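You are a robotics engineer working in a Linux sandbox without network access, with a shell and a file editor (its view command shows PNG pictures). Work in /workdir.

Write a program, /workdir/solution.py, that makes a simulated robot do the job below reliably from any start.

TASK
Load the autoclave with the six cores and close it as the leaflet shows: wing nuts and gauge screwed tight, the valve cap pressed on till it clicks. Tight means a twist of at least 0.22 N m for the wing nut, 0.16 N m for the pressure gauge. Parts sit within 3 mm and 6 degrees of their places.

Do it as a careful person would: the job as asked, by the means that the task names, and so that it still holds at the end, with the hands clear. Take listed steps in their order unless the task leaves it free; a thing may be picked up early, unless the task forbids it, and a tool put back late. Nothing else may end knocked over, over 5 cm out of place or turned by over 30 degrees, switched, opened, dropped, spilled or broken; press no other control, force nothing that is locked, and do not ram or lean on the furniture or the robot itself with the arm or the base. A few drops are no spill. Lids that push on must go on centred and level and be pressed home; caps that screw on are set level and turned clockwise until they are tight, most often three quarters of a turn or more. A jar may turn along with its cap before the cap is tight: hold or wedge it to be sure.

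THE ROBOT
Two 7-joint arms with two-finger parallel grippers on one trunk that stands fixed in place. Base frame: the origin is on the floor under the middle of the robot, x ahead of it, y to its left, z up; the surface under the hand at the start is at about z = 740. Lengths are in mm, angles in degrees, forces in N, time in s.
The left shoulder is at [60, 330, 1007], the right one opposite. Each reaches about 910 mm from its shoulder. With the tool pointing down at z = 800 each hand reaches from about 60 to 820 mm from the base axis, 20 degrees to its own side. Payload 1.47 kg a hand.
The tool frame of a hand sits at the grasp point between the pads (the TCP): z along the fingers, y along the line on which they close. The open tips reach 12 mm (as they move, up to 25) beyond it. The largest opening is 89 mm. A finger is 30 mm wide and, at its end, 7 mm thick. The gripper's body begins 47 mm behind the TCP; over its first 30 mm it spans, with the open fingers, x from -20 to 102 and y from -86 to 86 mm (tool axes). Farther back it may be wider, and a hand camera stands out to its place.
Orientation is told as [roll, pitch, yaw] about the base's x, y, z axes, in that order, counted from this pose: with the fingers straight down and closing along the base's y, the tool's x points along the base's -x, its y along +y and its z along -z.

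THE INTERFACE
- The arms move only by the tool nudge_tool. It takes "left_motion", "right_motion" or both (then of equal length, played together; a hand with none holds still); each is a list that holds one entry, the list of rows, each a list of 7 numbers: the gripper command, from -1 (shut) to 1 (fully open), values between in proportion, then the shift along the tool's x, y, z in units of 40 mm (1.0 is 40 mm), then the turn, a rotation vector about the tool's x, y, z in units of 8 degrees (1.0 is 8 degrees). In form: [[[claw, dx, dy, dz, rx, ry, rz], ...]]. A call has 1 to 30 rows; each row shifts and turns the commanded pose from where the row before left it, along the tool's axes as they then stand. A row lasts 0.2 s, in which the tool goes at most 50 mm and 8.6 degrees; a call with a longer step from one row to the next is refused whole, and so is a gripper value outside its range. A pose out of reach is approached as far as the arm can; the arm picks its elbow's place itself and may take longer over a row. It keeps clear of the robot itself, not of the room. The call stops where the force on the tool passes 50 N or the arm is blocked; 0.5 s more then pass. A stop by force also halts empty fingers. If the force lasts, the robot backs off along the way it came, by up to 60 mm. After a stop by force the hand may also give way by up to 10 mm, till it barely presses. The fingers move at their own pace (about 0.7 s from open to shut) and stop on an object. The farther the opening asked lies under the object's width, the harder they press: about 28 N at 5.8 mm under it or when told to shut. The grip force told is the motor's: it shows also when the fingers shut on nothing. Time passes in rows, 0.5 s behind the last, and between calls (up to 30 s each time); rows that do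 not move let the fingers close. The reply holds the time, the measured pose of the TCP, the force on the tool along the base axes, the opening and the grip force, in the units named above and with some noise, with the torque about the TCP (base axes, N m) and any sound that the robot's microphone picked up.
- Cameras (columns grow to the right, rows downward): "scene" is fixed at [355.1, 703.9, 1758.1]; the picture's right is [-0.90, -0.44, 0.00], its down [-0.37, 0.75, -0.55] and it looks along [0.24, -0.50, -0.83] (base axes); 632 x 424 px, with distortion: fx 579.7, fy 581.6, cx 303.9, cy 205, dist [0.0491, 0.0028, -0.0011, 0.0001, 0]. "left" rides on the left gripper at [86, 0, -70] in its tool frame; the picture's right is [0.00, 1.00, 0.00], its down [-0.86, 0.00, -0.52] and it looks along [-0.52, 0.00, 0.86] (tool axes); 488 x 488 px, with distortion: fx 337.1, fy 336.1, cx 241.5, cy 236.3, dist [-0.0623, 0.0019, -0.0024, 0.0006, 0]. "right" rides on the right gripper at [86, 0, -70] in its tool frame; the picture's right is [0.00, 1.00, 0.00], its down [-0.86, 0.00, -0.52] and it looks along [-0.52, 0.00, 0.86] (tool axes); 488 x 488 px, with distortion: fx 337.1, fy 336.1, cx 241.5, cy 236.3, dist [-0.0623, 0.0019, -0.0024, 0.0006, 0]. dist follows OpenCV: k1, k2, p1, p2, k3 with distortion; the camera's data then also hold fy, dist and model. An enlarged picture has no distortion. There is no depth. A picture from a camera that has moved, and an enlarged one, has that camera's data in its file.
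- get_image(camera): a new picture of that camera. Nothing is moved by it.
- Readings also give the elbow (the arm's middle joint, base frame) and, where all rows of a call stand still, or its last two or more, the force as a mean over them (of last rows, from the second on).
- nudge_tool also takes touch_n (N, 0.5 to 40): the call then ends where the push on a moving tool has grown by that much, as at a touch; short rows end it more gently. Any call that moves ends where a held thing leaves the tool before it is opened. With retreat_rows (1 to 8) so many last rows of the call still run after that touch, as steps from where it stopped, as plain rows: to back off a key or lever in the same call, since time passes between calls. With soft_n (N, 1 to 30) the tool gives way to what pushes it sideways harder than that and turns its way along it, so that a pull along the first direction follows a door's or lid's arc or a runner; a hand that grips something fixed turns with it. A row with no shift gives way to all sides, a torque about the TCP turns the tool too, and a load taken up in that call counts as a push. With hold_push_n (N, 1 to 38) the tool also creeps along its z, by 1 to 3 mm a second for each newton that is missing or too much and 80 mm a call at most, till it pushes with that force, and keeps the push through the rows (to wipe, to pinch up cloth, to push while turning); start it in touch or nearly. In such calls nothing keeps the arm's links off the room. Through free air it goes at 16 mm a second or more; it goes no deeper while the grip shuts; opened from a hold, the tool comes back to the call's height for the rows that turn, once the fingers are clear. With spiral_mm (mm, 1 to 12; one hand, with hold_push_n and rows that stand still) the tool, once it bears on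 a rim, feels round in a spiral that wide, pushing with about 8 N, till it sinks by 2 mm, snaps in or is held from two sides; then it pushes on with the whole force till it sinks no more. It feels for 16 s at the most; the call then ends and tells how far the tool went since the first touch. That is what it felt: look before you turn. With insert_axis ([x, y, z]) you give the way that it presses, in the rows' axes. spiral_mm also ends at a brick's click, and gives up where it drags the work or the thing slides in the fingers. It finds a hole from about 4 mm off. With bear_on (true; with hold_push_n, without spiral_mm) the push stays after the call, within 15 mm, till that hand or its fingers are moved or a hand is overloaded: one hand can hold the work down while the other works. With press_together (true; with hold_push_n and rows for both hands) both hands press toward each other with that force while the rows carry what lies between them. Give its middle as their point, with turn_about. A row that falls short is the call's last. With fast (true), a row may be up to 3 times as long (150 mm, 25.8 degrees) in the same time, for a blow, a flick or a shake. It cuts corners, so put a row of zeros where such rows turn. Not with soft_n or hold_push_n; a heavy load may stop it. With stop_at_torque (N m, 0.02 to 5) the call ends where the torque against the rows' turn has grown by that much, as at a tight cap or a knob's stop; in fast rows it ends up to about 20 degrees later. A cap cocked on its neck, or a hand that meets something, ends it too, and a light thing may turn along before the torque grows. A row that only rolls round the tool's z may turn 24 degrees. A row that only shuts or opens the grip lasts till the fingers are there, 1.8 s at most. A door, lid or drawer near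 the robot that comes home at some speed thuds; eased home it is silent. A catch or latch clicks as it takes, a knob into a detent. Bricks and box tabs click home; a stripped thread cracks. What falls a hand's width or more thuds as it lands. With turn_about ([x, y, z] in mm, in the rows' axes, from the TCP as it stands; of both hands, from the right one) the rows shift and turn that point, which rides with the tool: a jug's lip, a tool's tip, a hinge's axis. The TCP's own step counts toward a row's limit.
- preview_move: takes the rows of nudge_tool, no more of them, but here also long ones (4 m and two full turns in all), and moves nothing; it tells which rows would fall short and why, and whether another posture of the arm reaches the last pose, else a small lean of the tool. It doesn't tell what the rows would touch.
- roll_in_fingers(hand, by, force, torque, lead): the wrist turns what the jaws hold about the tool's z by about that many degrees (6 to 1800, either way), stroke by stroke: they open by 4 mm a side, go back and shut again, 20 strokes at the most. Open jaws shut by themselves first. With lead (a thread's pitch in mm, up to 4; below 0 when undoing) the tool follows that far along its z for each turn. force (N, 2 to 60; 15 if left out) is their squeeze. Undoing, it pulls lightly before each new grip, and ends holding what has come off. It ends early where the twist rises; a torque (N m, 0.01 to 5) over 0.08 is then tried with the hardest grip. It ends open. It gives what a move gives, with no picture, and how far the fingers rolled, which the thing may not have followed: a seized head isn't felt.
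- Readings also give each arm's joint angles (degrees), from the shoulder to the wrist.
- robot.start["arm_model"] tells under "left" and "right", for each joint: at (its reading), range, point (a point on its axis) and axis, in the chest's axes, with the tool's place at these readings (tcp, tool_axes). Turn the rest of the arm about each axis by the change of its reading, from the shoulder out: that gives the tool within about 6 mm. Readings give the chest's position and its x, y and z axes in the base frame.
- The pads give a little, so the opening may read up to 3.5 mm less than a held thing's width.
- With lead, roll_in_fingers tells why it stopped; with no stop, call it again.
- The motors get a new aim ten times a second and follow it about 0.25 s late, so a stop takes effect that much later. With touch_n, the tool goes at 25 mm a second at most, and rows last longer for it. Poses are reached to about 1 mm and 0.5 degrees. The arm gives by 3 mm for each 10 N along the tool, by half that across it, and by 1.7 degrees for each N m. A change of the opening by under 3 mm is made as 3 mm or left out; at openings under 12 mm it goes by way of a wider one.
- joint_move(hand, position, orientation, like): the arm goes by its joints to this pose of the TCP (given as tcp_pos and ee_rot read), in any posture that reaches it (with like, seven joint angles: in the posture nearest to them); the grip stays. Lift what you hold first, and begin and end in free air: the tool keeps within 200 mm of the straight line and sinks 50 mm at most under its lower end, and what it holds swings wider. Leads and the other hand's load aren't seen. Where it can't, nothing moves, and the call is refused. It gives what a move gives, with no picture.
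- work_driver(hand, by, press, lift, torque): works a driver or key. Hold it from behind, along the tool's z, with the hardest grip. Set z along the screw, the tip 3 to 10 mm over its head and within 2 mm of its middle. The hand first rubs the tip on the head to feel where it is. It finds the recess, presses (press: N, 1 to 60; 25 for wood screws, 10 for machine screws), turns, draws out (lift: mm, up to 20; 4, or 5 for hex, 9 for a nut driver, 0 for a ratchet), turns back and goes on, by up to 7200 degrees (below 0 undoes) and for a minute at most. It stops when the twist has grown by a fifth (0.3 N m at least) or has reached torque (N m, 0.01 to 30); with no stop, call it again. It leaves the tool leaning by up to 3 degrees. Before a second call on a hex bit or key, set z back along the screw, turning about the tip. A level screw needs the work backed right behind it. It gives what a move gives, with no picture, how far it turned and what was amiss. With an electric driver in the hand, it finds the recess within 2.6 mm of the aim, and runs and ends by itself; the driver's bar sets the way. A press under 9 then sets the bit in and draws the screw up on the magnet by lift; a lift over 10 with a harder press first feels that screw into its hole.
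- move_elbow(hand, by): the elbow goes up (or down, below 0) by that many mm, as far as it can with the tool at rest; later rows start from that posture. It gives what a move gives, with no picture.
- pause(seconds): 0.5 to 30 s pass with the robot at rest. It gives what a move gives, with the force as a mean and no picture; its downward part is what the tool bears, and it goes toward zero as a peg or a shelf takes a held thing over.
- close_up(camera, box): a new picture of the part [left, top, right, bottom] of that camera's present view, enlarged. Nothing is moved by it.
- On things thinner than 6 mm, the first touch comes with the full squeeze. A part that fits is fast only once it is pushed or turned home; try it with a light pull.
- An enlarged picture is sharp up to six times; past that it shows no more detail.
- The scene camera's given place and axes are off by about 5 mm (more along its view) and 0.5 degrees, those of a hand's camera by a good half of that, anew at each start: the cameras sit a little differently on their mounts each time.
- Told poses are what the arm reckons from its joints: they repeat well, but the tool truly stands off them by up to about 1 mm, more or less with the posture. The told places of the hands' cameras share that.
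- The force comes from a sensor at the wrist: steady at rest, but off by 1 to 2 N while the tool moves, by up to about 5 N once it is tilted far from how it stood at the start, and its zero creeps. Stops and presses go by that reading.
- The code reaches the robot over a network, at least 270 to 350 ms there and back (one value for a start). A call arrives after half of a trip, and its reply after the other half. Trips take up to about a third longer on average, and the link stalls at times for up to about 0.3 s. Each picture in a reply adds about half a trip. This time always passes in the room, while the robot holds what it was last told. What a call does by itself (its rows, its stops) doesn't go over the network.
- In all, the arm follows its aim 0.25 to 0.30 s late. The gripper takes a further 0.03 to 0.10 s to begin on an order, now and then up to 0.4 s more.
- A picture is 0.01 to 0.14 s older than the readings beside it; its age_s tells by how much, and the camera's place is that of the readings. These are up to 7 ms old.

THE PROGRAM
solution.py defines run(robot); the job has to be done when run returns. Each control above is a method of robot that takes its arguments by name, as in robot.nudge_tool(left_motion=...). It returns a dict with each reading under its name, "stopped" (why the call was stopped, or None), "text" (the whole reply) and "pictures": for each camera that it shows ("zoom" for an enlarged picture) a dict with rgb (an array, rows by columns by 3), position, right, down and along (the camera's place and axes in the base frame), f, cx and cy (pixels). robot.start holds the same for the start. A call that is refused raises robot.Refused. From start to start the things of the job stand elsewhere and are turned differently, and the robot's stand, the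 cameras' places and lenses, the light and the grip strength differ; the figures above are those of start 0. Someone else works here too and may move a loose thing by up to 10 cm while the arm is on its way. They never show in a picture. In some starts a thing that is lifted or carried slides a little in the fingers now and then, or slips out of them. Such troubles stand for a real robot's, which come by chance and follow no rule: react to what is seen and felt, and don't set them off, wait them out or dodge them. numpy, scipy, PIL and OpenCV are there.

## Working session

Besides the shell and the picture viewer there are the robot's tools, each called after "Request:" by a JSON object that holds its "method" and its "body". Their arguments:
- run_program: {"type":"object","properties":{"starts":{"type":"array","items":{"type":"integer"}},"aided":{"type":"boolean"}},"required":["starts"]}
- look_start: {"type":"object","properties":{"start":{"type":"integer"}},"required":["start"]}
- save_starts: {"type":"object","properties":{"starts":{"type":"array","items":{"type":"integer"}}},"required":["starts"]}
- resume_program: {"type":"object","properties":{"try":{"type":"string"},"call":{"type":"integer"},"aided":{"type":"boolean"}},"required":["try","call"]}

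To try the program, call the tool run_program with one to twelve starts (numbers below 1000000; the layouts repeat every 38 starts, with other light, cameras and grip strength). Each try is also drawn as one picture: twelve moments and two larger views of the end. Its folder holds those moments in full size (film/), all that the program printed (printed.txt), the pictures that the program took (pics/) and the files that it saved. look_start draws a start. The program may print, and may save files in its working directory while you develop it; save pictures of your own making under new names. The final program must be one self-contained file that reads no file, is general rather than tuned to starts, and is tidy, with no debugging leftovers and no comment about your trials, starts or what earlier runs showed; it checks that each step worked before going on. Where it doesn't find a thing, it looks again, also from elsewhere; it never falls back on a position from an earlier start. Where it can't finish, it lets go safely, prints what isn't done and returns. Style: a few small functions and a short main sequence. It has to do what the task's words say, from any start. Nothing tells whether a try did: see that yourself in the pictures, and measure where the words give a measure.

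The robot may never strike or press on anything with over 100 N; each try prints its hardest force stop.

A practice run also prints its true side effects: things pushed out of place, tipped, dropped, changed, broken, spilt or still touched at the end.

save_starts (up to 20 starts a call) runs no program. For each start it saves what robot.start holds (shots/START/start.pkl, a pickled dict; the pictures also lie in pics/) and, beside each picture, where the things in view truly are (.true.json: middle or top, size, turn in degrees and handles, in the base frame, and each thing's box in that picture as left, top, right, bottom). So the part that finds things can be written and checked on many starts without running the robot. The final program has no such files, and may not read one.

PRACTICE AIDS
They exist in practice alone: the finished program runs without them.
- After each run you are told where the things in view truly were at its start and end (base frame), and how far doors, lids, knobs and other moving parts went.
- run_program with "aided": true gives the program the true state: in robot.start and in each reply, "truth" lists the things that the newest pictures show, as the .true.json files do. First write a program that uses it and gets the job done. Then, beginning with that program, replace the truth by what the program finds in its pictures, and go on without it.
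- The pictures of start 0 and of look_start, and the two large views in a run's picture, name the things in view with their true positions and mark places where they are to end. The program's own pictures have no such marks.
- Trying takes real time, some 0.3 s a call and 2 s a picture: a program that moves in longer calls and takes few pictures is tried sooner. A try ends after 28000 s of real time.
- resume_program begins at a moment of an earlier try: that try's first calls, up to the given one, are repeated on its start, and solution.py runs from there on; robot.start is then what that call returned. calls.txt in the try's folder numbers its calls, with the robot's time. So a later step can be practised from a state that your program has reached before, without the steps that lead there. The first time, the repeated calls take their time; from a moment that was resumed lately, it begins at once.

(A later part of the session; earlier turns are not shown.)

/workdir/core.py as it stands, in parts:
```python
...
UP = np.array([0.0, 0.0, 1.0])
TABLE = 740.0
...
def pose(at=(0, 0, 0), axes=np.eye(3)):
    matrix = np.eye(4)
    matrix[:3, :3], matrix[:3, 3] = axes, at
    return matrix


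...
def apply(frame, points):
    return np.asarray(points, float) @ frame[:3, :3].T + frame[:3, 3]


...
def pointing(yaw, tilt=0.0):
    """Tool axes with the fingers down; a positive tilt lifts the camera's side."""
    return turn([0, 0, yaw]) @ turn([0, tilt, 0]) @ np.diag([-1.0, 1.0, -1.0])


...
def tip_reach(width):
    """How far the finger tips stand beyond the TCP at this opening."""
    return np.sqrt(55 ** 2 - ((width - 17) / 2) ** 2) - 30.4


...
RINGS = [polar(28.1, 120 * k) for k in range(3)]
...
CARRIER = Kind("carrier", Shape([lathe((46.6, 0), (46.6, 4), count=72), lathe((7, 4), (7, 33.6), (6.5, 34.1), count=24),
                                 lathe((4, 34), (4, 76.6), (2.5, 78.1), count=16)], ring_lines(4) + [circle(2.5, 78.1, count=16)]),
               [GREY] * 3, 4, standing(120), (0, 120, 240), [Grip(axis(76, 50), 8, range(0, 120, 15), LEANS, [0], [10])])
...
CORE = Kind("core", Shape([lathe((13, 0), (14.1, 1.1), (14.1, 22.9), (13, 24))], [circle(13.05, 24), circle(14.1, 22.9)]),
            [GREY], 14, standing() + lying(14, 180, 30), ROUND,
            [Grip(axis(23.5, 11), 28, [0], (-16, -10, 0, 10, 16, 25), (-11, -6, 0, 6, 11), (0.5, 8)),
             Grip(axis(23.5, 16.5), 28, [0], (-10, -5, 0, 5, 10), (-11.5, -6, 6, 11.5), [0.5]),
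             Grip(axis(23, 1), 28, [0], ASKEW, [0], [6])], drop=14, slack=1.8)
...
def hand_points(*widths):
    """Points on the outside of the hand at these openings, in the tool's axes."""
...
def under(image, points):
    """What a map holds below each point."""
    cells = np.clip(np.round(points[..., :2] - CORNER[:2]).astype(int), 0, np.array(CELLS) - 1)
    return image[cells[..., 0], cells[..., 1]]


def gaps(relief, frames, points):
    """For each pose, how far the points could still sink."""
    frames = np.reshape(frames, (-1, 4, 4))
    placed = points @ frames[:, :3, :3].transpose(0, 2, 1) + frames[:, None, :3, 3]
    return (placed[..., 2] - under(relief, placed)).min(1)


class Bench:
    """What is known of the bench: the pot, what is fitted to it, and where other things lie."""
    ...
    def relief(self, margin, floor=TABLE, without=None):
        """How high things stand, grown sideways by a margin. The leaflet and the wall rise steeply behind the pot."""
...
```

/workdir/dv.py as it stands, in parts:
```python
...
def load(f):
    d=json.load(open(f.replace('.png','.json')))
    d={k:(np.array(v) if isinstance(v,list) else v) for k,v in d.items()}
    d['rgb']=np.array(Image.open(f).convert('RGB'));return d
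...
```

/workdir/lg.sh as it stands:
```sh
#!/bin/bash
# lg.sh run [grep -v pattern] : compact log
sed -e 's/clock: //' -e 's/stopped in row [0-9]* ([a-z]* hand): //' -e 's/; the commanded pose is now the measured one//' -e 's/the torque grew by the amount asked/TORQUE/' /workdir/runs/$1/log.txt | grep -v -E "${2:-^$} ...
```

Request:
{"method": "run_program", "body": {"starts": [1,6], "aided": true}}

```text
start 1: the program ran to its end; ended at 590 s after 352 calls; force stops 0; side effects: none; picture: runs/035_start1/film.png
truly, at the start (base frame, mm): lower carrier middle [513.0, -72.0, 779.0], turned -64.0 degrees; core shelf middle [790.0, 388.0, 754.0], turned 73.0 degrees; concrete core middle [724.0, 297.0, 752.0], turned 102.0 degrees; concrete core middle [475.0, 164.0, 752.0], turned -15.0 degrees; concrete core middle [591.0, 285.0, 752.0], turned 55.0 degrees; concrete core middle [582.0, 144.0, 752.0], turned 179.0 degrees; concrete core middle [772.0, -18.0, 752.0], turned -72.0 degrees; concrete core middle [667.0, 85.0, 752.0], turned -161.0 degrees; red seal middle [747.0, 186.0, 744.0], turned 82.0 degrees; autoclave lid middle [810.0, -171.0, 760.0], turned -160.0 degrees; thick washer middle [467.0, -190.0, 757.0], turned -82.0 degrees; thick washer middle [474.0, -239.0, 757.0], turned -82.0 degrees; thick washer middle [481.0, -289.0, 757.0], turned -82.0 degrees; thick washer middle [488.0, -338.0, 757.0], turned -82.0 degrees; wing nut middle [501.0, 108.0, 748.0], turned 121.0 degrees; wing nut middle [595.0, -240.0, 748.0], turned -99.0 degrees
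truly, at the end (base frame, mm): lower carrier middle [650.0, -40.0, 799.0], turned 28.0 degrees; core shelf middle [790.0, 388.0, 754.0], turned 73.0 degrees; concrete core middle [724.0, 297.0, 752.0], turned 102.0 degrees; concrete core middle [636.0, -17.0, 776.0], turned 73.0 degrees; concrete core middle [591.0, 285.0, 752.0], turned 55.0 degrees; concrete core middle [636.0, -63.0, 776.0], turned 28.0 degrees; concrete core middle [772.0, -18.0, 752.0], turned -72.0 degrees; concrete core middle [679.0, -42.0, 776.0], turned -16.0 degrees; red seal middle [747.0, 186.0, 744.0], turned 82.0 degrees; autoclave lid middle [810.0, -171.0, 760.0], turned -160.0 degrees; thick washer middle [467.0, -190.0, 757.0], turned -82.0 degrees; thick washer middle [474.0, -239.0, 757.0], turned -82.0 degrees; thick washer middle [481.0, -289.0, 757.0], turned -82.0 degrees; thick washer middle [488.0, -338.0, 757.0], turned -82.0 degrees; wing nut middle [501.0, 108.0, 748.0], turned 121.0 degrees; wing nut middle [595.0, -240.0, 748.0], turned -99.0 degrees

start 6: the program ran to its end; ended at 360 s after 214 calls; force stops 0; side effects: none; picture: runs/035_start6/film.png
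truly, at the start (base frame, mm): lower carrier middle [652.0, 170.0, 779.0], turned 163.0 degrees; core shelf middle [451.0, 35.0, 754.0], turned -55.0 degrees; concrete core middle [484.0, 147.0, 752.0], turned 72.0 degrees; concrete core middle [536.0, 251.0, 752.0], turned -20.0 degrees; concrete core middle [425.0, 175.0, 752.0], turned -101.0 degrees; concrete core middle [800.0, 79.0, 752.0], turned 149.0 degrees; concrete core middle [777.0, 16.0, 752.0], turned 67.0 degrees; concrete core middle [438.0, 278.0, 752.0], turned 142.0 degrees; red seal middle [677.0, 333.0, 744.0], turned 151.0 degrees; autoclave lid middle [721.0, -256.0, 760.0], turned 16.0 degrees; thick washer middle [450.0, -198.0, 757.0], turned -76.0 degrees; thick washer middle [462.0, -247.0, 757.0], turned -76.0 degrees; thick washer middle [474.0, -295.0, 757.0], turned -76.0 degrees; thick washer middle [486.0, -344.0, 757.0], turned -76.0 degrees; wing nut middle [404.0, -224.0, 748.0], turned 84.0 degrees; wing nut middle [394.0, -416.0, 748.0], turned -58.0 degrees
truly, at the end (base frame, mm): lower carrier middle [598.0, -40.0, 799.0], turned 150.0 degrees; core shelf middle [451.0, 35.0, 754.0], turned -55.0 degrees; concrete core middle [626.0, -38.0, 778.0], turned 41.0 degrees; concrete core middle [536.0, 251.0, 752.0], turned -20.0 degrees; concrete core middle [425.0, 175.0, 752.0], turned -101.0 degrees; concrete core middle [800.0, 79.0, 752.0], turned 149.0 degrees; concrete core middle [777.0, 16.0, 752.0], turned 67.0 degrees; concrete core middle [438.0, 278.0, 752.0], turned 142.0 degrees; red seal middle [677.0, 333.0, 744.0], turned 151.0 degrees; autoclave lid middle [721.0, -256.0, 760.0], turned 16.0 degrees; thick washer middle [450.0, -198.0, 757.0], turned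 -76.0 degrees; thick washer middle [462.0, -247.0, 757.0], turned -76.0 degrees; thick washer middle [474.0, -295.0, 757.0], turned -76.0 degrees; thick washer middle [486.0, -344.0, 757.0], turned -76.0 degrees; wing nut middle [404.0, -224.0, 748.0], turned 84.0 degrees; wing nut middle [394.0, -416.0, 748.0], turned -58.0 degrees
LOST no hand gets there
```

```bash
cd /workdir; for s in 1 6; do ./lg.sh 035_start$s 'off|miss \[|firm|pot |hover|inspect|truth lower' 230 | awk '$1>=60'; echo; done
```

```text
  78 calibrated left [647.2 -40.7 839.9 sl0.1@65 hx-0.2] 0.88 [0.5 4.4 5.7 sl0.4@-125 hx0.3]
  83 ELBOW [-25.6  32.1  55.9 114.5  17.9  16.3 -82.9] [-11.1  24.9  40.1 112.5  40.9  21.  -99.1] [0.32 0.49 0.15] None
  87     level [0.8 -0.5 -77.0 sl0.1@-26 hx13.2] 0.12 loose [0.09, 0.06, 0.06, 0.07, 0.05, 0.09, 0.11, 0.07, 0.06, 0.06, 0.05, 0.11]
  87   check carrier [0.8 -0.5 -77.0 sl0.1@-26 hx13.2] seat [-0.0 -0.0 -80.0 sl0.0@0 hx0.0] 0.12
  87 EMPTY None
  93 ELBOW [-20.4  13.5  63.7 129.9 -61.1  46.1 107. ] [ -0.7   8.3  42.4 130.7 -54.9  41.  103.5] [ 0.21 -0.12 -0.57] None
  96     level [512.6 -73.0 739.8 sl0.1@-135 hx24.5] 0.69 loose [0.4, 0.32, 0.26, 0.25, 0.35, 0.45, 0.69, 0.45, 0.41, 0.43, 0.42, 0.71, 0.66, 0.5, 0.51, 0.56, 0.53, 0.67]
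  96   fit [512.6 -73.0 739.8 sl0.1@-135 hx24.5] 0.69
  96 plan carrier left cost 0.24 of 96 direct tool [512.6 -73.0 817.2 sl180.0@0 hx-155.5] in part [0.0 0.0 77.4 sl180.0@0 hx-180.0]
 105   shut left [513.7 -72.5 817.0 sl179.9@-21 hx-155.8] err [ 0.64 -0.04 -0.41] w 8.1 F [-0.16 -0.37 -0.07] T [ 0.03 -0.06  0.  ] 177.8
 109   in hand [0.7 0.4 77.0 sl179.9@-135 hx179.7] -> [0.0 0.9 77.0 sl179.8@142 hx178.5] 0.71
 114   set: rise -3.0 gap 4.4 part [647.0 -40.6 764.6 sl0.2@156 hx120.1] goal [647.5 -40.6 760.3 sl0.1@73 hx119.9] left [647.8 -40.1 841.6 sl180.0@0 hx-61.4] err [0. 0. 0.] w 8.1 F [-0.5 -0.2 -1.8] T [ 0.05 -0.06  0.  ] 200.4 TOUC
 117   in hand [0.0 0.9 77.0 sl179.8@142 hx178.5] -> [3.5 0.5 77.0 sl178.9@97 hx176.1] 0.39
 121   set: rise -3.0 gap 5.1 part [648.3 -40.7 765.1 sl0.2@61 hx119.9] goal [647.1 -40.3 760.0 sl0.1@49 hx119.9] left [648.8 -36.6 842.1 sl178.7@-154 hx-64.0] err [0. 0. 0.] w 8.1 F [-0.4 -0.4 -1.6] T [ 0.01 -0.09 -0.01] 208.5 TO
 124   in hand [3.5 0.5 77.0 sl178.9@97 hx176.1] -> [5.0 0.4 77.0 sl179.1@100 hx173.6] 0.42
 128   set: rise -3.0 gap 5.7 part [646.6 -40.9 766.0 sl0.3@116 hx120.0] goal [647.2 -40.3 760.3 sl0.1@29 hx119.9] left [646.0 -35.6 843.0 sl179.1@-150 hx-66.4] err [0. 0. 0.] w 8.1 F [ 0.8 -0.9 -2.7] T [-0.04 -0.18 -0.01] 216.6 T
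 131   in hand [5.0 0.4 77.0 sl179.1@100 hx173.6] -> [5.7 0.6 77.0 sl179.4@109 hx169.3] 0.46
 135   set: rise -3.0 gap 6.2 part [648.0 -39.8 766.5 sl0.2@129 hx119.4] goal [647.0 -40.1 760.3 sl0.1@11 hx119.9] left [647.4 -34.0 843.5 sl179.5@-161 hx-71.3] err [0. 0. 0.] w 7.5 F [ 0.2 -1.9 -1.6] T [-0.02 -0.12 -0.01] 224.9 T
 138   in hand [5.7 0.6 77.0 sl179.4@109 hx169.3] -> [6.2 1.0 81.0 sl174.9@-179 hx167.0] 0.57
 141   set: rise -3.0 gap -0.1 part [647.3 -42.2 760.2 sl0.1@74 hx120.2] goal [647.2 -40.1 760.3 sl0.1@-2 hx120.0] left [648.5 -42.7 841.5 sl175.0@107 hx-72.7] err [0. 0. 0.] w 7.5 F [-0.5 -0.2 -1.6] T [ 0.02 -0.11 -0.01] 232.6 TO
 153   check carrier [0.4 -1.9 -80.3 sl0.2@141 hx0.9] seat [0.0 0.0 -80.0 sl0.0@0 hx0.0] 0.93
 161     level [27.9 -1.5 -78.2 sl0.0@142 hx-5.3] 0.56 loose [0.58, 0.58, 0.52, 0.57, 0.56, 0.52, 0.52, 0.56, 0.51, 0.55, 0.55, 0.57]
 161   check core [27.9 -1.5 -78.2 sl0.0@142 hx-5.3] seat [28.5 -1.5 -76.0 sl0.0@0 hx0.9] 0.56
 161   tray [0.4 -1.9 -80.0 sl0.0@0 hx0.9] -> [0.2 -1.9 -80.0 sl0.1@156 hx0.9] 0.94 core in tray [27.73 -0.01  1.77]
 161 EMPTY [[  1.     0.09  -0.    27.9 ]
 [ -0.09   1.     0.    -1.49]
 [  0.    -0.     1.   -78.24]
 [  0.     0.     0.     1.  ]]
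 167   fit [666.7 84.0 740.0 sl0.2@-115 hx2.2] 0.83
 167 plan core left cost 3.99 of 100 direct tool [679.8 92.3 781.4 sl170.0@-148 hx-147.8] in part [15.5 0.0 41.5 sl170.0@180 hx180.0]
 175   shut left [680.4 93.7 781.0 sl170.0@-149 hx-147.5] err [ 0.27  0.67 -0.36] w 27.5 F [-0.16 -0.04 -0.42] T [ 0.   -0.01  0.  ] 294.9
 179   in hand [8.7 -0.6 43.3 sl170.0@2 hx-179.8] -> [6.4 0.9 43.2 sl170.1@2 hx-179.8] 0.82
 187   set: rise 12.4 gap 5.4 part [676.4 -42.5 769.3 sl0.4@-107 hx175.6] goal [675.2 -42.2 763.9 sl0.1@87 hx175.7] left [662.7 -40.6 810.8 sl170.0@-4 hx-4.2] err [0. 0. 0.] w 27.5 F [-0.3 -0.5  0.4] T [ 0.06 -0.05  0.03] 317.2 TO
 188     steer [ 1.68 -2.39  6.18]
 189     steer [ 0.28 -1.19  6.78]
 190     steer [-0.42 -0.39  6.78]
 191     steer [-0.42 -0.39  6.78]
 192     steer [0.28 0.11 7.08]
 203   check core [27.9 -2.3 -76.5 sl0.0@-81 hx1.9] seat [28.3 -1.5 -76.0 sl0.1@156 hx0.9] 0.81
 203   tray [0.2 -1.9 -80.0 sl0.1@156 hx0.9] -> [0.2 -1.9 -80.1 sl0.1@141 hx0.9] 0.88 core in tray [27.7  -0.81  3.55]
 203    truth concrete core [724.0, 297.0, 752.0] 102.0 0 [740.0, 764.0]
 203    truth concrete core [475.0, 164.0, 752.0] -15.0 0 [740.0, 764.0]
 203    truth concrete core [591.0, 285.0, 752.0] 55.0 0 [740.0, 764.0]
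 203    truth concrete core [582.0, 144.0, 752.0] 179.0 0 [740.0, 764.0]
 203    truth concrete core [772.0, -18.0, 752.0] -72.0 0 [740.0, 764.0]
 203    truth concrete core [676.0, -42.0, 776.0] -15.0 0 [764.0, 788.0]
 211     level [-14.5 22.2 -85.5 sl0.1@139 hx2.1] 0.48 loose [0.52, 0.47, 0.43, 0.53, 0.48, 0.56, 0.51, 0.44, 0.43, 0.52, 0.51, 0.53]
 211   check core [-14.5 22.2 -85.5 sl0.1@139 hx2.1] seat [-14.2 22.2 -76.1 sl0.1@141 hx0.9] 0.48
 211 EMPTY None
 217   fit [474.2 163.6 740.2 sl0.3@66 hx-3.8] 0.86
 217 plan core right cost 4.65 of 168 direct tool [460.4 156.8 781.6 sl170.0@26 hx26.2] in part [15.5 -0.0 41.5 sl170.0@180 hx-180.0]
 226   shut right [460.1 155.6 781.5 sl170.2@26 hx26.1] err [-0.59 -0.54  0.35] w 28.1 F [ 0.58 -0.16  0.13] T [0.01 0.08 0.02] 386.5
 230   in hand [8.9 -0.3 44.0 sl170.2@1 hx179.9] -> [8.6 -0.0 44.0 sl170.4@-1 hx179.9] 0.8
 237   set: rise 12.8 gap 6.2 part [634.6 -18.2 770.0 sl0.3@53 hx-65.1] goal [633.9 -18.6 763.8 sl0.2@111 hx-65.2] right [641.5 -32.4 811.9 sl170.5@117 hx114.8] err [0. 0. 0.] w 28.1 F [0.9 0.  0.9] T [0.01 0.07 0.  ] 406.0 TOUCH
 238     steer [-1.99  2.67  7.46]
 239     steer [-0.49  1.37  7.36]
 240     steer [0.11 1.07 7.46]
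 241     steer [-0.29  0.27  7.36]
 242     steer [-0.29  0.17  7.36]
 253   check core [-11.7 23.4 -76.3 sl0.1@172 hx3.1] seat [-14.2 22.2 -76.1 sl0.1@141 hx0.9] 0.92
 253   tray [0.2 -1.9 -80.1 sl0.1@141 hx0.9] -> [2.0 -0.4 -80.1 sl0.1@-164 hx-1.8] 0.85 core in tray [-14.35  23.44   3.81]
 253 TROUBLE no hand gets there
 264   check core [-11.7 23.5 -76.1 sl0.1@-174 hx2.5] seat [-14.2 22.2 -76.1 sl0.1@141 hx0.9] 0.93
 264   tray [2.0 -0.4 -80.1 sl0.1@-164 hx-1.8] -> [2.0 -0.4 -80.1 sl0.1@-128 hx-1.8] 0.86 core in tray [-14.37  23.44   4.02]
 264 TROUBLE no hand gets there
 275   check core [-11.7 23.5 -76.1 sl0.1@-168 hx-0.3] seat [-14.2 22.2 -76.1 sl0.1@141 hx0.9] 0.92
 275   tray [2.0 -0.4 -80.1 sl0.1@-128 hx-1.8] -> [2.0 -0.4 -80.1 sl0.1@-106 hx-1.8] 0.86 core in tray [-14.35  23.43   3.93]
 275 TROUBLE no hand gets there
 286   check core [-11.7 23.4 -76.1 sl0.1@151 hx1.7] seat [-14.2 22.2 -76.1 sl0.1@141 hx0.9] 0.93
 286   tray [2.0 -0.4 -80.1 sl0.1@-106 hx-1.8] -> [2.0 -0.4 -80.1 sl0.1@-98 hx-1.8] 0.86 core in tray [-14.35  23.42   3.91]
 286 TROUBLE no hand gets there
 297   check core [-11.7 23.4 -76.2 sl0.1@111 hx-0.3] seat [-14.2 22.2 -76.1 sl0.1@141 hx0.9] 0.94
 297   tray [2.0 -0.4 -80.1 sl0.1@-98 hx-1.8] -> [1.9 -0.4 -80.1 sl0.1@-93 hx-1.8] 0.86 core in tray [-14.38  23.38   3.8 ]
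 297    truth concrete core [724.0, 297.0, 752.0] 102.0 0 [740.0, 764.0]
 297    truth concrete core [636.0, -17.0, 776.0] 73.0 0 [764.0, 788.0]
 297    truth concrete core [591.0, 285.0, 752.0] 55.0 0 [740.0, 764.0]
 297    truth concrete core [582.0, 144.0, 752.0] 179.0 0 [740.0, 764.0]
 297    truth concrete core [772.0, -18.0, 752.0] -72.0 0 [740.0, 764.0]
 297    truth concrete core [679.0, -42.0, 776.0] -16.0 0 [764.0, 788.0]
 302 ELBOW [-53.1  45.6  75.4 118.2 -30.2  27.  -44.1] [  3.8  14.9  12.8 116.4  47.7  33.5 -97.8] [-0.36  0.31  0.4 ] None
 306     level [-13.1 -24.2 -84.8 sl0.1@-95 hx0.9] 0.47 loose [0.48, 0.49, 0.46, 0.51, 0.5, 0.48, 0.51, 0.54, 0.49, 0.48, 0.48, 0.5]
 306   check core [-13.1 -24.2 -84.8 sl0.1@-95 hx0.9] seat [-12.9 -24.3 -76.1 sl0.1@-93 hx-1.8] 0.47
 306 EMPTY None
 314   fit [580.6 143.5 739.9 sl0.3@74 hx-2.0] 0.88
 314 plan core left cost 4.23 of 168 direct tool [566.9 136.3 781.4 sl170.0@28 hx28.0] in part [15.5 0.0 41.5 sl170.0@180 hx180.0]
 321   shut left [567.2 135.1 781.5 sl170.0@27 hx27.8] err [ 0.44 -0.23  0.25] w 27.5 F [ 0.13 -0.18  0.38] T [0.03 0.   0.02] 541.9
 325   in hand [7.7 -0.6 43.7 sl170.0@1 hx179.7] -> [10.2 0.4 43.7 sl170.1@-6 hx179.7] 0.86
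 333   set: rise 11.8 gap 6.8 part [635.2 -65.0 770.3 sl0.1@-138 hx61.2] goal [635.1 -64.7 763.5 sl0.1@-138 hx61.2] left [643.3 -49.6 811.7 sl170.2@-113 hx-119.2] err [0. 0. 0.] w 27.5 F [ 1.1 -0.8  0.6] T [0.05 0.08 0.01] 564.1 T
 334     steer [0.62 3.33 7.56]
 335     steer [0.12 0.53 7.96]
 336     steer [0.22 0.63 8.06]
 337     steer [ 0.72 -0.17  7.86]
 338     steer [ 0.72 -0.07  7.96]
 339     steer [-0.48  0.03  7.86]
 340     steer [-0.48  0.03  7.76]
 341     steer [0.12 0.03 8.06]
 352   check core [-12.6 -23.4 -76.2 sl0.1@-143 hx0.3] seat [-12.9 -24.3 -76.1 sl0.1@-93 hx-1.8] 0.92
 352   tray [1.9 -0.4 -80.1 sl0.1@-93 hx-1.8] -> [1.9 -0.5 -80.1 sl0.0@-106 hx-1.8] 0.78 core in tray [-13.71 -23.35   3.88]
 352    truth concrete core [724.0, 297.0, 752.0] 102.0 0 [740.0, 764.0]
 352    truth concrete core [636.0, -17.0, 776.0] 73.0 0 [764.0, 788.0]
 352    truth concrete core [591.0, 285.0, 752.0] 55.0 0 [740.0, 764.0]
 352    truth concrete core [636.0, -63.0, 776.0] 28.0 0 [764.0, 788.0]
 352    truth concrete core [772.0, -18.0, 752.0] -72.0 0 [740.0, 764.0]
 352    truth concrete core [679.0, -42.0, 776.0] -16.0 0 [764.0, 788.0]

  76 calibrated left [596.5 -41.3 839.9 sl0.1@-48 hx-0.4] 0.81 [1.4 -0.6 -1.2 sl0.0@-47 hx0.2]
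  84     level [1.3 -1.0 -75.7 sl0.2@-5 hx7.9] 0.11 loose [0.1, 0.06, 0.05, 0.04, 0.05, 0.1, 0.1, 0.06, 0.05, 0.06, 0.05, 0.1]
  84   check carrier [1.3 -1.0 -75.7 sl0.2@-5 hx7.9] seat [-0.0 -0.0 -80.0 sl0.0@0 hx0.0] 0.11
  84 EMPTY None
  90     level [651.1 168.9 739.6 sl0.1@62 hx11.9] 0.73 loose [0.71, 0.54, 0.36, 0.58, 0.57, 0.73, 0.7, 0.69, 0.53, 0.61, 0.61, 0.72, 0.7, 0.65, 0.58, 0.62, 0.58, 0.71]
  90   fit [651.1 168.9 739.6 sl0.1@62 hx11.9] 0.73
  90 plan carrier left cost 0.24 of 69 direct tool [651.1 168.9 817.0 sl180.0@0 hx-48.1] in part [0.0 0.0 77.4 sl180.0@0 hx180.0]
  98   shut left [650.7 168.4 817.4 sl179.7@23 hx-48.3] err [-0.1  -0.44  0.12] w 8.1 F [0.11 0.02 0.04] T [ 0.    0.01 -0.01] 157.6
 102   in hand [-0.4 0.0 77.5 sl179.7@-72 hx179.8] -> [-0.3 1.3 77.5 sl179.9@60 hx179.4] 0.7
 107   set: rise -3.0 gap -0.4 part [595.8 -40.4 759.9 sl0.4@-60 hx119.8] goal [596.2 -41.3 760.3 sl0.1@-82 hx119.6] left [597.4 -40.3 837.4 sl179.7@138 hx-60.8] err [0. 0. 0.] w 8.1 F [-0.3 -0.3 -1.9] T [ 0.06 -0.03  0.01] 179.3 
 119   check carrier [0.2 0.3 -80.2 sl0.1@176 hx0.3] seat [0.0 0.0 -80.0 sl0.0@0 hx0.0] 0.94
 127     level [28.0 0.1 -78.7 sl0.0@83 hx-3.6] 0.54 loose [0.58, 0.53, 0.53, 0.57, 0.52, 0.59, 0.53, 0.52, 0.51, 0.57, 0.53, 0.57]
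 127   check core [28.0 0.1 -78.7 sl0.0@83 hx-3.6] seat [28.3 0.4 -76.0 sl0.0@0 hx0.3] 0.54
 127   tray [0.2 0.3 -80.0 sl0.0@0 hx0.3] -> [0.2 0.2 -80.0 sl0.1@175 hx0.3] 0.95 core in tray [27.78 -0.3   1.32]
 127 EMPTY [[  1.     0.06   0.    27.96]
 [ -0.06   1.     0.     0.08]
 [ -0.    -0.     1.   -78.69]
 [  0.     0.     0.     1.  ]]
 133   fit [483.0 146.5 739.7 sl0.2@66 hx1.8] 0.89
 133 plan core right cost 3.99 of 168 direct tool [469.8 138.4 781.1 sl170.0@32 hx31.8] in part [15.5 0.0 41.5 sl170.0@-180 hx-180.0]
 142   shut right [470.7 138.7 781.0 sl170.3@31 hx31.8] err [-0.05  0.02  0.07] w 28.1 F [-0.2   0.6   1.25] T [-0.09  0.05  0.  ] 243.8
 146   in hand [8.3 -0.1 43.5 sl170.3@1 hx180.0] -> [8.5 0.2 42.7 sl170.5@-1 hx180.0] 0.85
 152   set: rise 12.0 gap 7.0 part [625.0 -39.6 771.0 sl0.1@-71 hx-178.0] goal [625.8 -39.8 764.0 sl0.0@-145 hx-177.7] right [609.6 -40.0 811.7 sl170.5@3 hx2.0] err [0. 0. 0.] w 28.1 F [-0.3  2.4  2.2] T [-0.21  0.05 -0.02] 261.0 
 153     steer [ 0.26 -2.68  8.16]
 154     steer [ 0.06 -1.18  7.76]
 155     steer [0.06 0.32 7.96]
 166     level [28.2 0.2 -74.4 sl0.2@-132 hx1.2] 0.76 loose [0.71, 0.85, 0.74, 0.7, 0.74, 0.7, 0.89, 0.89, 0.73, 0.67, 0.73, 0.72]
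 166   check core [27.6 4.0 -74.3 sl9.8@-83 hx3.8] seat [28.3 0.4 -76.0 sl0.1@175 hx0.3] 0.89
 166   tray [0.2 0.2 -80.0 sl0.1@175 hx0.3] -> [0.1 0.1 -80.1 sl0.1@137 hx0.4] 0.92 core in tray [27.58  3.69  5.74]
 166 TROUBLE no hand gets there
 177     level [28.2 0.2 -74.5 sl0.2@-135 hx1.7] 0.75 loose [0.9, 0.88, 0.72, 0.69, 0.77, 0.91, 0.91, 0.87, 0.71, 0.68, 0.78, 0.73]
 177   check core [27.7 4.0 -74.2 sl9.7@-84 hx1.6] seat [28.3 0.4 -76.0 sl0.1@175 hx0.3] 0.91
 177   tray [0.1 0.1 -80.1 sl0.1@137 hx0.4] -> [0.1 0.1 -80.1 sl0.1@121 hx0.4] 0.92 core in tray [27.64  3.67  5.89]
 177 TROUBLE no hand gets there
 188     level [28.2 0.4 -74.9 sl0.2@-132 hx4.2] 0.73 loose [0.9, 0.86, 0.66, 0.7, 0.68, 0.9, 0.89, 0.89, 0.62, 0.65, 0.7, 0.87]
 188   check core [27.6 4.1 -74.3 sl9.8@-82 hx1.6] seat [28.3 0.4 -76.0 sl0.1@175 hx0.3] 0.9
 188   tray [0.1 0.1 -80.1 sl0.1@121 hx0.4] -> [0.1 0.2 -80.2 sl0.1@114 hx0.4] 0.92 core in tray [27.55  3.68  5.84]
 188 TROUBLE no hand gets there
 199     level [28.1 0.3 -74.8 sl0.2@-123 hx0.8] 0.76 loose [0.93, 0.93, 0.75, 0.74, 0.78, 0.73, 0.93, 0.93, 0.73, 0.71, 0.74, 0.88]
 199   check core [27.6 4.1 -74.5 sl9.8@-83 hx3.0] seat [28.3 0.4 -76.0 sl0.1@175 hx0.3] 0.93
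 199   tray [0.1 0.2 -80.2 sl0.1@114 hx0.4] -> [0.0 0.2 -80.2 sl0.1@117 hx0.4] 0.92 core in tray [27.56  3.67  5.73]
 199 TROUBLE no hand gets there
 203 ELBOW [-22.3  19.4  53.8 108.6 -25.3  37.6  16.5] [-13.4  16.2  43.6 109.  -18.2  36.1  11.9] [ 0.2  -0.86 -0.28] None
 211     level [28.1 0.3 -74.3 sl0.2@-138 hx2.6] 0.72 loose [0.91, 0.87, 0.65, 0.7, 0.73, 0.89, 0.9, 0.91, 0.69, 0.71, 0.72, 0.86]
 211   check core [27.5 4.0 -74.0 sl9.8@-83 hx4.0] seat [28.3 0.4 -76.0 sl0.1@175 hx0.3] 0.91
 211   tray [0.0 0.2 -80.2 sl0.1@117 hx0.4] -> [-0.0 0.2 -80.2 sl0.1@108 hx0.4] 0.91 core in tray [27.58  3.65  6.19]
 211 TROUBLE no hand gets there
 214 LOST no hand gets there
```

```bash
cd /workdir; cat > t8.py <<'EOF'
import sys,time,pickle,core
from core import *
class Rb: start=pickle.load(open('shots/0/start.pkl','rb'));Refused=Exception
b=Bench(Rb);b.ground[:]=TABLE;b.pot=pose([547,9,840])
for k in (0,1):
  b.fitted=[(CARRIER.shape,pose(-80*UP))]+[(CORE.shape,pose(r-76*UP)) for i,r in enumerate(RINGS) if i!=k]
  R=b.relief(2);top=apply(b.pot,RINGS[k]-50*UP)
  for w in (0,18):
    out=[]
    for yaw,tilt,lean,shift in product(range(0,360,10),(-10,-5,0,5,10),(0,),(-14,-12,-8,-4,0,4,8,12,14)):
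        t=pose(top,pointing(yaw+120*k,tilt))@pose([shift,0,-tip_reach(w)])
        out.append((round(float(gaps(R,t,hand_points(w))[0]),1),yaw,tilt,shift))
    out.sort(reverse=True);print(k,w,out[:14])
    print('   level',[o for o in out if o[2]==0][:8])
EOF
python3 t8.py
```

```text
0 0 [(-7.9, 290, 5, 14), (-7.9, 70, 5, 14), (-8.9, 250, -5, -14), (-8.9, 110, -5, -14), (-9.2, 290, -10, -4), (-9.2, 250, 10, 4), (-9.2, 110, 10, 4), (-9.2, 70, -10, -4), (-9.6, 290, -5, 0), (-9.6, 250, 5, 0), (-9.6, 110, 5, 0), (-9.6, 70, -5, 0), (-9.8, 280, -5, -4), (-9.8, 260, 5, 4)]
   level [(-10.0, 290, 0, 8), (-10.0, 290, 0, 4), (-10.0, 280, 0, 8), (-10.0, 280, 0, 4), (-10.0, 280, 0, 0), (-10.0, 270, 0, 4), (-10.0, 270, 0, 0), (-10.0, 270, 0, -4)]
0 18 [(2.7, 180, 10, -8), (2.7, 0, -10, 8), (1.7, 180, 5, -8), (1.7, 0, -5, 8), (1.6, 180, 10, -4), (1.6, 0, -10, 4), (-3.4, 180, 5, -4), (-3.4, 0, -5, 4), (-4.1, 180, 0, -12), (-4.1, 180, 0, -14), (-4.1, 0, 0, 14), (-4.1, 0, 0, 12), (-6.5, 180, 5, -12), (-6.5, 0, -5, 12)]
   level [(-4.1, 180, 0, -12), (-4.1, 180, 0, -14), (-4.1, 0, 0, 14), (-4.1, 0, 0, 12), (-11.8, 350, 0, 4), (-11.8, 190, 0, -4), (-11.8, 180, 0, -4), (-11.8, 180, 0, -8)]
1 0 [(2.8, 180, 10, 0), (-1.1, 180, 5, 0), (-3.1, 350, -5, 0), (-3.1, 190, 5, 0), (-3.1, 170, 5, 0), (-4.1, 350, 0, 4), (-4.5, 190, 0, -4), (-4.5, 180, 0, -4), (-4.5, 170, 0, -4), (-4.5, 10, 0, 4), (-4.5, 0, 0, 4), (-6.1, 340, -5, 0), (-6.1, 160, 5, 0), (-6.5, 230, 5, -14)]
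   level [(-4.1, 350, 0, 4), (-4.5, 190, 0, -4), (-4.5, 180, 0, -4), (-4.5, 170, 0, -4), (-4.5, 10, 0, 4), (-4.5, 0, 0, 4), (-7.0, 340, 0, 4), (-7.0, 240, 0, -12)]
1 18 [(-8.8, 180, 10, -12), (-9.1, 180, 10, -14), (-13.0, 340, 0, 4), (-13.0, 190, 0, -4), (-13.0, 160, 0, -4), (-13.0, 10, 0, 4), (-13.9, 180, -10, -14), (-13.9, 0, 10, 14), (-14.1, 180, -5, -4), (-14.1, 0, 5, 4), (-14.2, 180, -10, -12), (-14.2, 0, 10, 12), (-14.4, 180, -10, -8), (-14.4, 0, 10, 8)]
   level [(-13.0, 340, 0, 4), (-13.0, 190, 0, -4), (-13.0, 160, 0, -4), (-13.0, 10, 0, 4), (-16.4, 350, 0, 4), (-16.4, 180, 0, -4), (-16.4, 180, 0, -8), (-16.4, 180, 0, -12)]
```

```bash
cd /workdir; cat > t8.py <<'EOF'
import sys,time,pickle,core
from core import *
np.set_printoptions(precision=1,suppress=True)
class Rb: start=pickle.load(open('shots/0/start.pkl','rb'));Refused=Exception
b=Bench(Rb);b.ground[:]=TABLE;b.pot=pose([547,9,840])
for k in (0,1,2):
  b.fitted=[(CARRIER.shape,pose(-80*UP))]+[(CORE.shape,pose(r-76*UP)) for i,r in enumerate(RINGS) if i!=k]
  R=b.relief(2);top=apply(b.pot,RINGS[k]-50*UP)
  for w,yaw,tilt,shift in ((0,180,10,0),(0,0,-10,0),(0,180,7,0),(0,0,-7,0),(28,180,10,-11.5),(28,0,-10,11.5)):
        t=pose(top,pointing(yaw+120*k,tilt))@pose([shift,0,-tip_reach(w)]);H=hand_points(w);P=apply(t,H);g=P[:,2]-under(R,P);i=np.argsort(g)[:400]
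        seen=[]
        for j in i:
            if all(np.linalg.norm(np.abs(H[j])-np.abs(H[s]))>12 for s in seen): seen.append(j)
        print(k,w,yaw,tilt,*[f'{g[j]:.1f} hand{H[j]} at{P[j]-b.pot[:3,3]} |' for j in seen[:3]])
EOF
python3 t8.py
```

```text
0 0 180 10 -11.3 hand[-15.   -0.  -16.1] at[  6.4   0.  -13.2] | 7.1 hand[  0.   42.2 -37.1] at[ 17.5 -42.2  10.1] | 11.9 hand[ -6.5  52.  -43.1] at[ 10.1 -52.   14.9] |
0 0 0 -10 -11.3 hand[ 15.   -0.  -16.1] at[  6.4   0.  -13.2] | 7.1 hand[  0.   42.2 -37.1] at[17.5 42.2 10.1] | 11.2 hand[ 95.3  -0.  -55. ] at[-79.5   0.   11.2] |
0 0 180 7 -10.3 hand[ 22.   45.5 -47. ] at[ 41.3 -45.5  23.1] | 7.5 hand[  0.   42.2 -37.1] at[ 20.7 -42.2  10.5] | 15.7 hand[ -6.5 -52.  -43.1] at[13.5 52.  15.7] |
0 0 0 -7 -10.3 hand[-22.  -45.5 -47. ] at[ 41.3 -45.5  23.1] | 7.5 hand[  0.  -42.2 -37.1] at[ 20.7 -42.2  10.5] | 15.7 hand[  6.5 -52.  -43.1] at[ 13.5 -52.   15.7] |
0 28 180 10 -2.6 hand[-15.  -21.   24.3] at[  2.   21.  -54.6] | -2.0 hand[ -6.5 -45.8 -30.7] at[ 0.8 45.8  1. ] | 6.9 hand[ -6.5  56.2 -36.7] at[ -0.2 -56.2   6.9] |
0 28 0 -10 -2.6 hand[ 15.  -21.   24.3] at[  2.  -21.  -54.6] | -2.0 hand[  6.5  45.8 -30.7] at[ 0.8 45.8  1. ] | 6.9 hand[  6.5 -56.2 -36.7] at[ -0.2 -56.2   6.9] |
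1 0 180 10 2.8 hand[ 48.7 -12.  -55. ] at[-41.6  48.   36.2] | 7.1 hand[  0.   42.2 -37.1] at[27.8 36.3 10.1] | 11.9 hand[ -6.5  52.  -43.1] at[40.  34.7 14.9] |
1 0 0 -10 -19.9 hand[ 82. -12. -55.] at[ 43.6 -51.5  13.5] | 7.1 hand[  0.  -42.2 -37.1] at[27.8 36.3 10.1] | 11.2 hand[ 95.3   6.  -55. ] at[ 34.6 -71.8  11.2] |
1 0 180 7 0.1 hand[ 42. -18. -55.] at[-45.7  43.1  33.5] | 5.4 hand[  6.5  36.4 -34.1] at[17.8 42.   8.4] | 9.7 hand[ -6.5  48.1 -40.1] at[34.7 36.  12.7] |
1 0 0 -7 -15.9 hand[ 88.7 -18.  -55. ] at[ 50.4 -51.2  17.5] | 5.4 hand[ -6.5 -36.4 -34.1] at[17.8 42.   8.4] | 9.7 hand[  6.5  48.1 -40.1] at[-48.5 -12.   12.7] |
1 28 180 10 -21.2 hand[  6.5  62.1 -39.7] at[47.7 41.5 12.2] | -2.6 hand[-15.  -21.   24.3] at[-19.2  -8.8 -54.6] | -2.0 hand[ -6.5  45.8 -30.7] at[39.3 23.6  1. ] |
1 28 0 -10 -21.2 hand[ -6.5 -62.1 -39.7] at[47.7 41.5 12.2] | -19.2 hand[ 68.7 -12.  -55. ] at[ 42.7 -50.   14.2] | -2.6 hand[ 15.  -21.   24.3] at[ 17.2  12.2 -54.6] |
2 0 180 10 2.8 hand[ 48.7  12.  -55. ] at[-41.6 -48.   36.2] | 7.1 hand[  0.  -42.2 -37.1] at[ 27.8 -36.3  10.1] | 11.9 hand[ -6.5  52.  -43.1] at[-50.1  17.3  14.9] |
2 0 0 -10 -19.9 hand[ 82.  18. -55.] at[48.8 48.5 13.5] | 7.1 hand[  0.   42.2 -37.1] at[ 27.8 -36.3  10.1] | 11.2 hand[ 95.3   6.  -55. ] at[44.9 65.8 11.2] |
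2 0 180 7 0.1 hand[ 42.  18. -55.] at[-45.7 -43.1  33.5] | 5.4 hand[  6.5 -36.4 -34.1] at[ 17.8 -42.    8.4] | 9.7 hand[ -6.5  48.1 -40.1] at[-48.5  12.   12.7] |
2 0 0 -7 -15.9 hand[ 88.7  18.  -55. ] at[50.4 51.2 17.5] | 5.4 hand[ -6.5  36.4 -34.1] at[ 17.8 -42.    8.4] | 9.7 hand[  6.5  48.1 -40.1] at[ 34.7 -36.   12.7] |
2 28 180 10 -21.2 hand[  6.5 -62.1 -39.7] at[ 47.7 -41.5  12.2] | -2.6 hand[-15.  -21.   24.3] at[ 17.2 -12.2 -54.6] | -2.0 hand[ -6.5 -45.8 -30.7] at[ 39.3 -23.6   1. ] |
2 28 0 -10 -21.2 hand[ -6.5  62.1 -39.7] at[ 47.7 -41.5  12.2] | -19.2 hand[ 68.7  18.  -55. ] at[47.9 47.  14.2] | -2.6 hand[15.  21.  24.3] at[ 17.2 -12.2 -54.6] |
```

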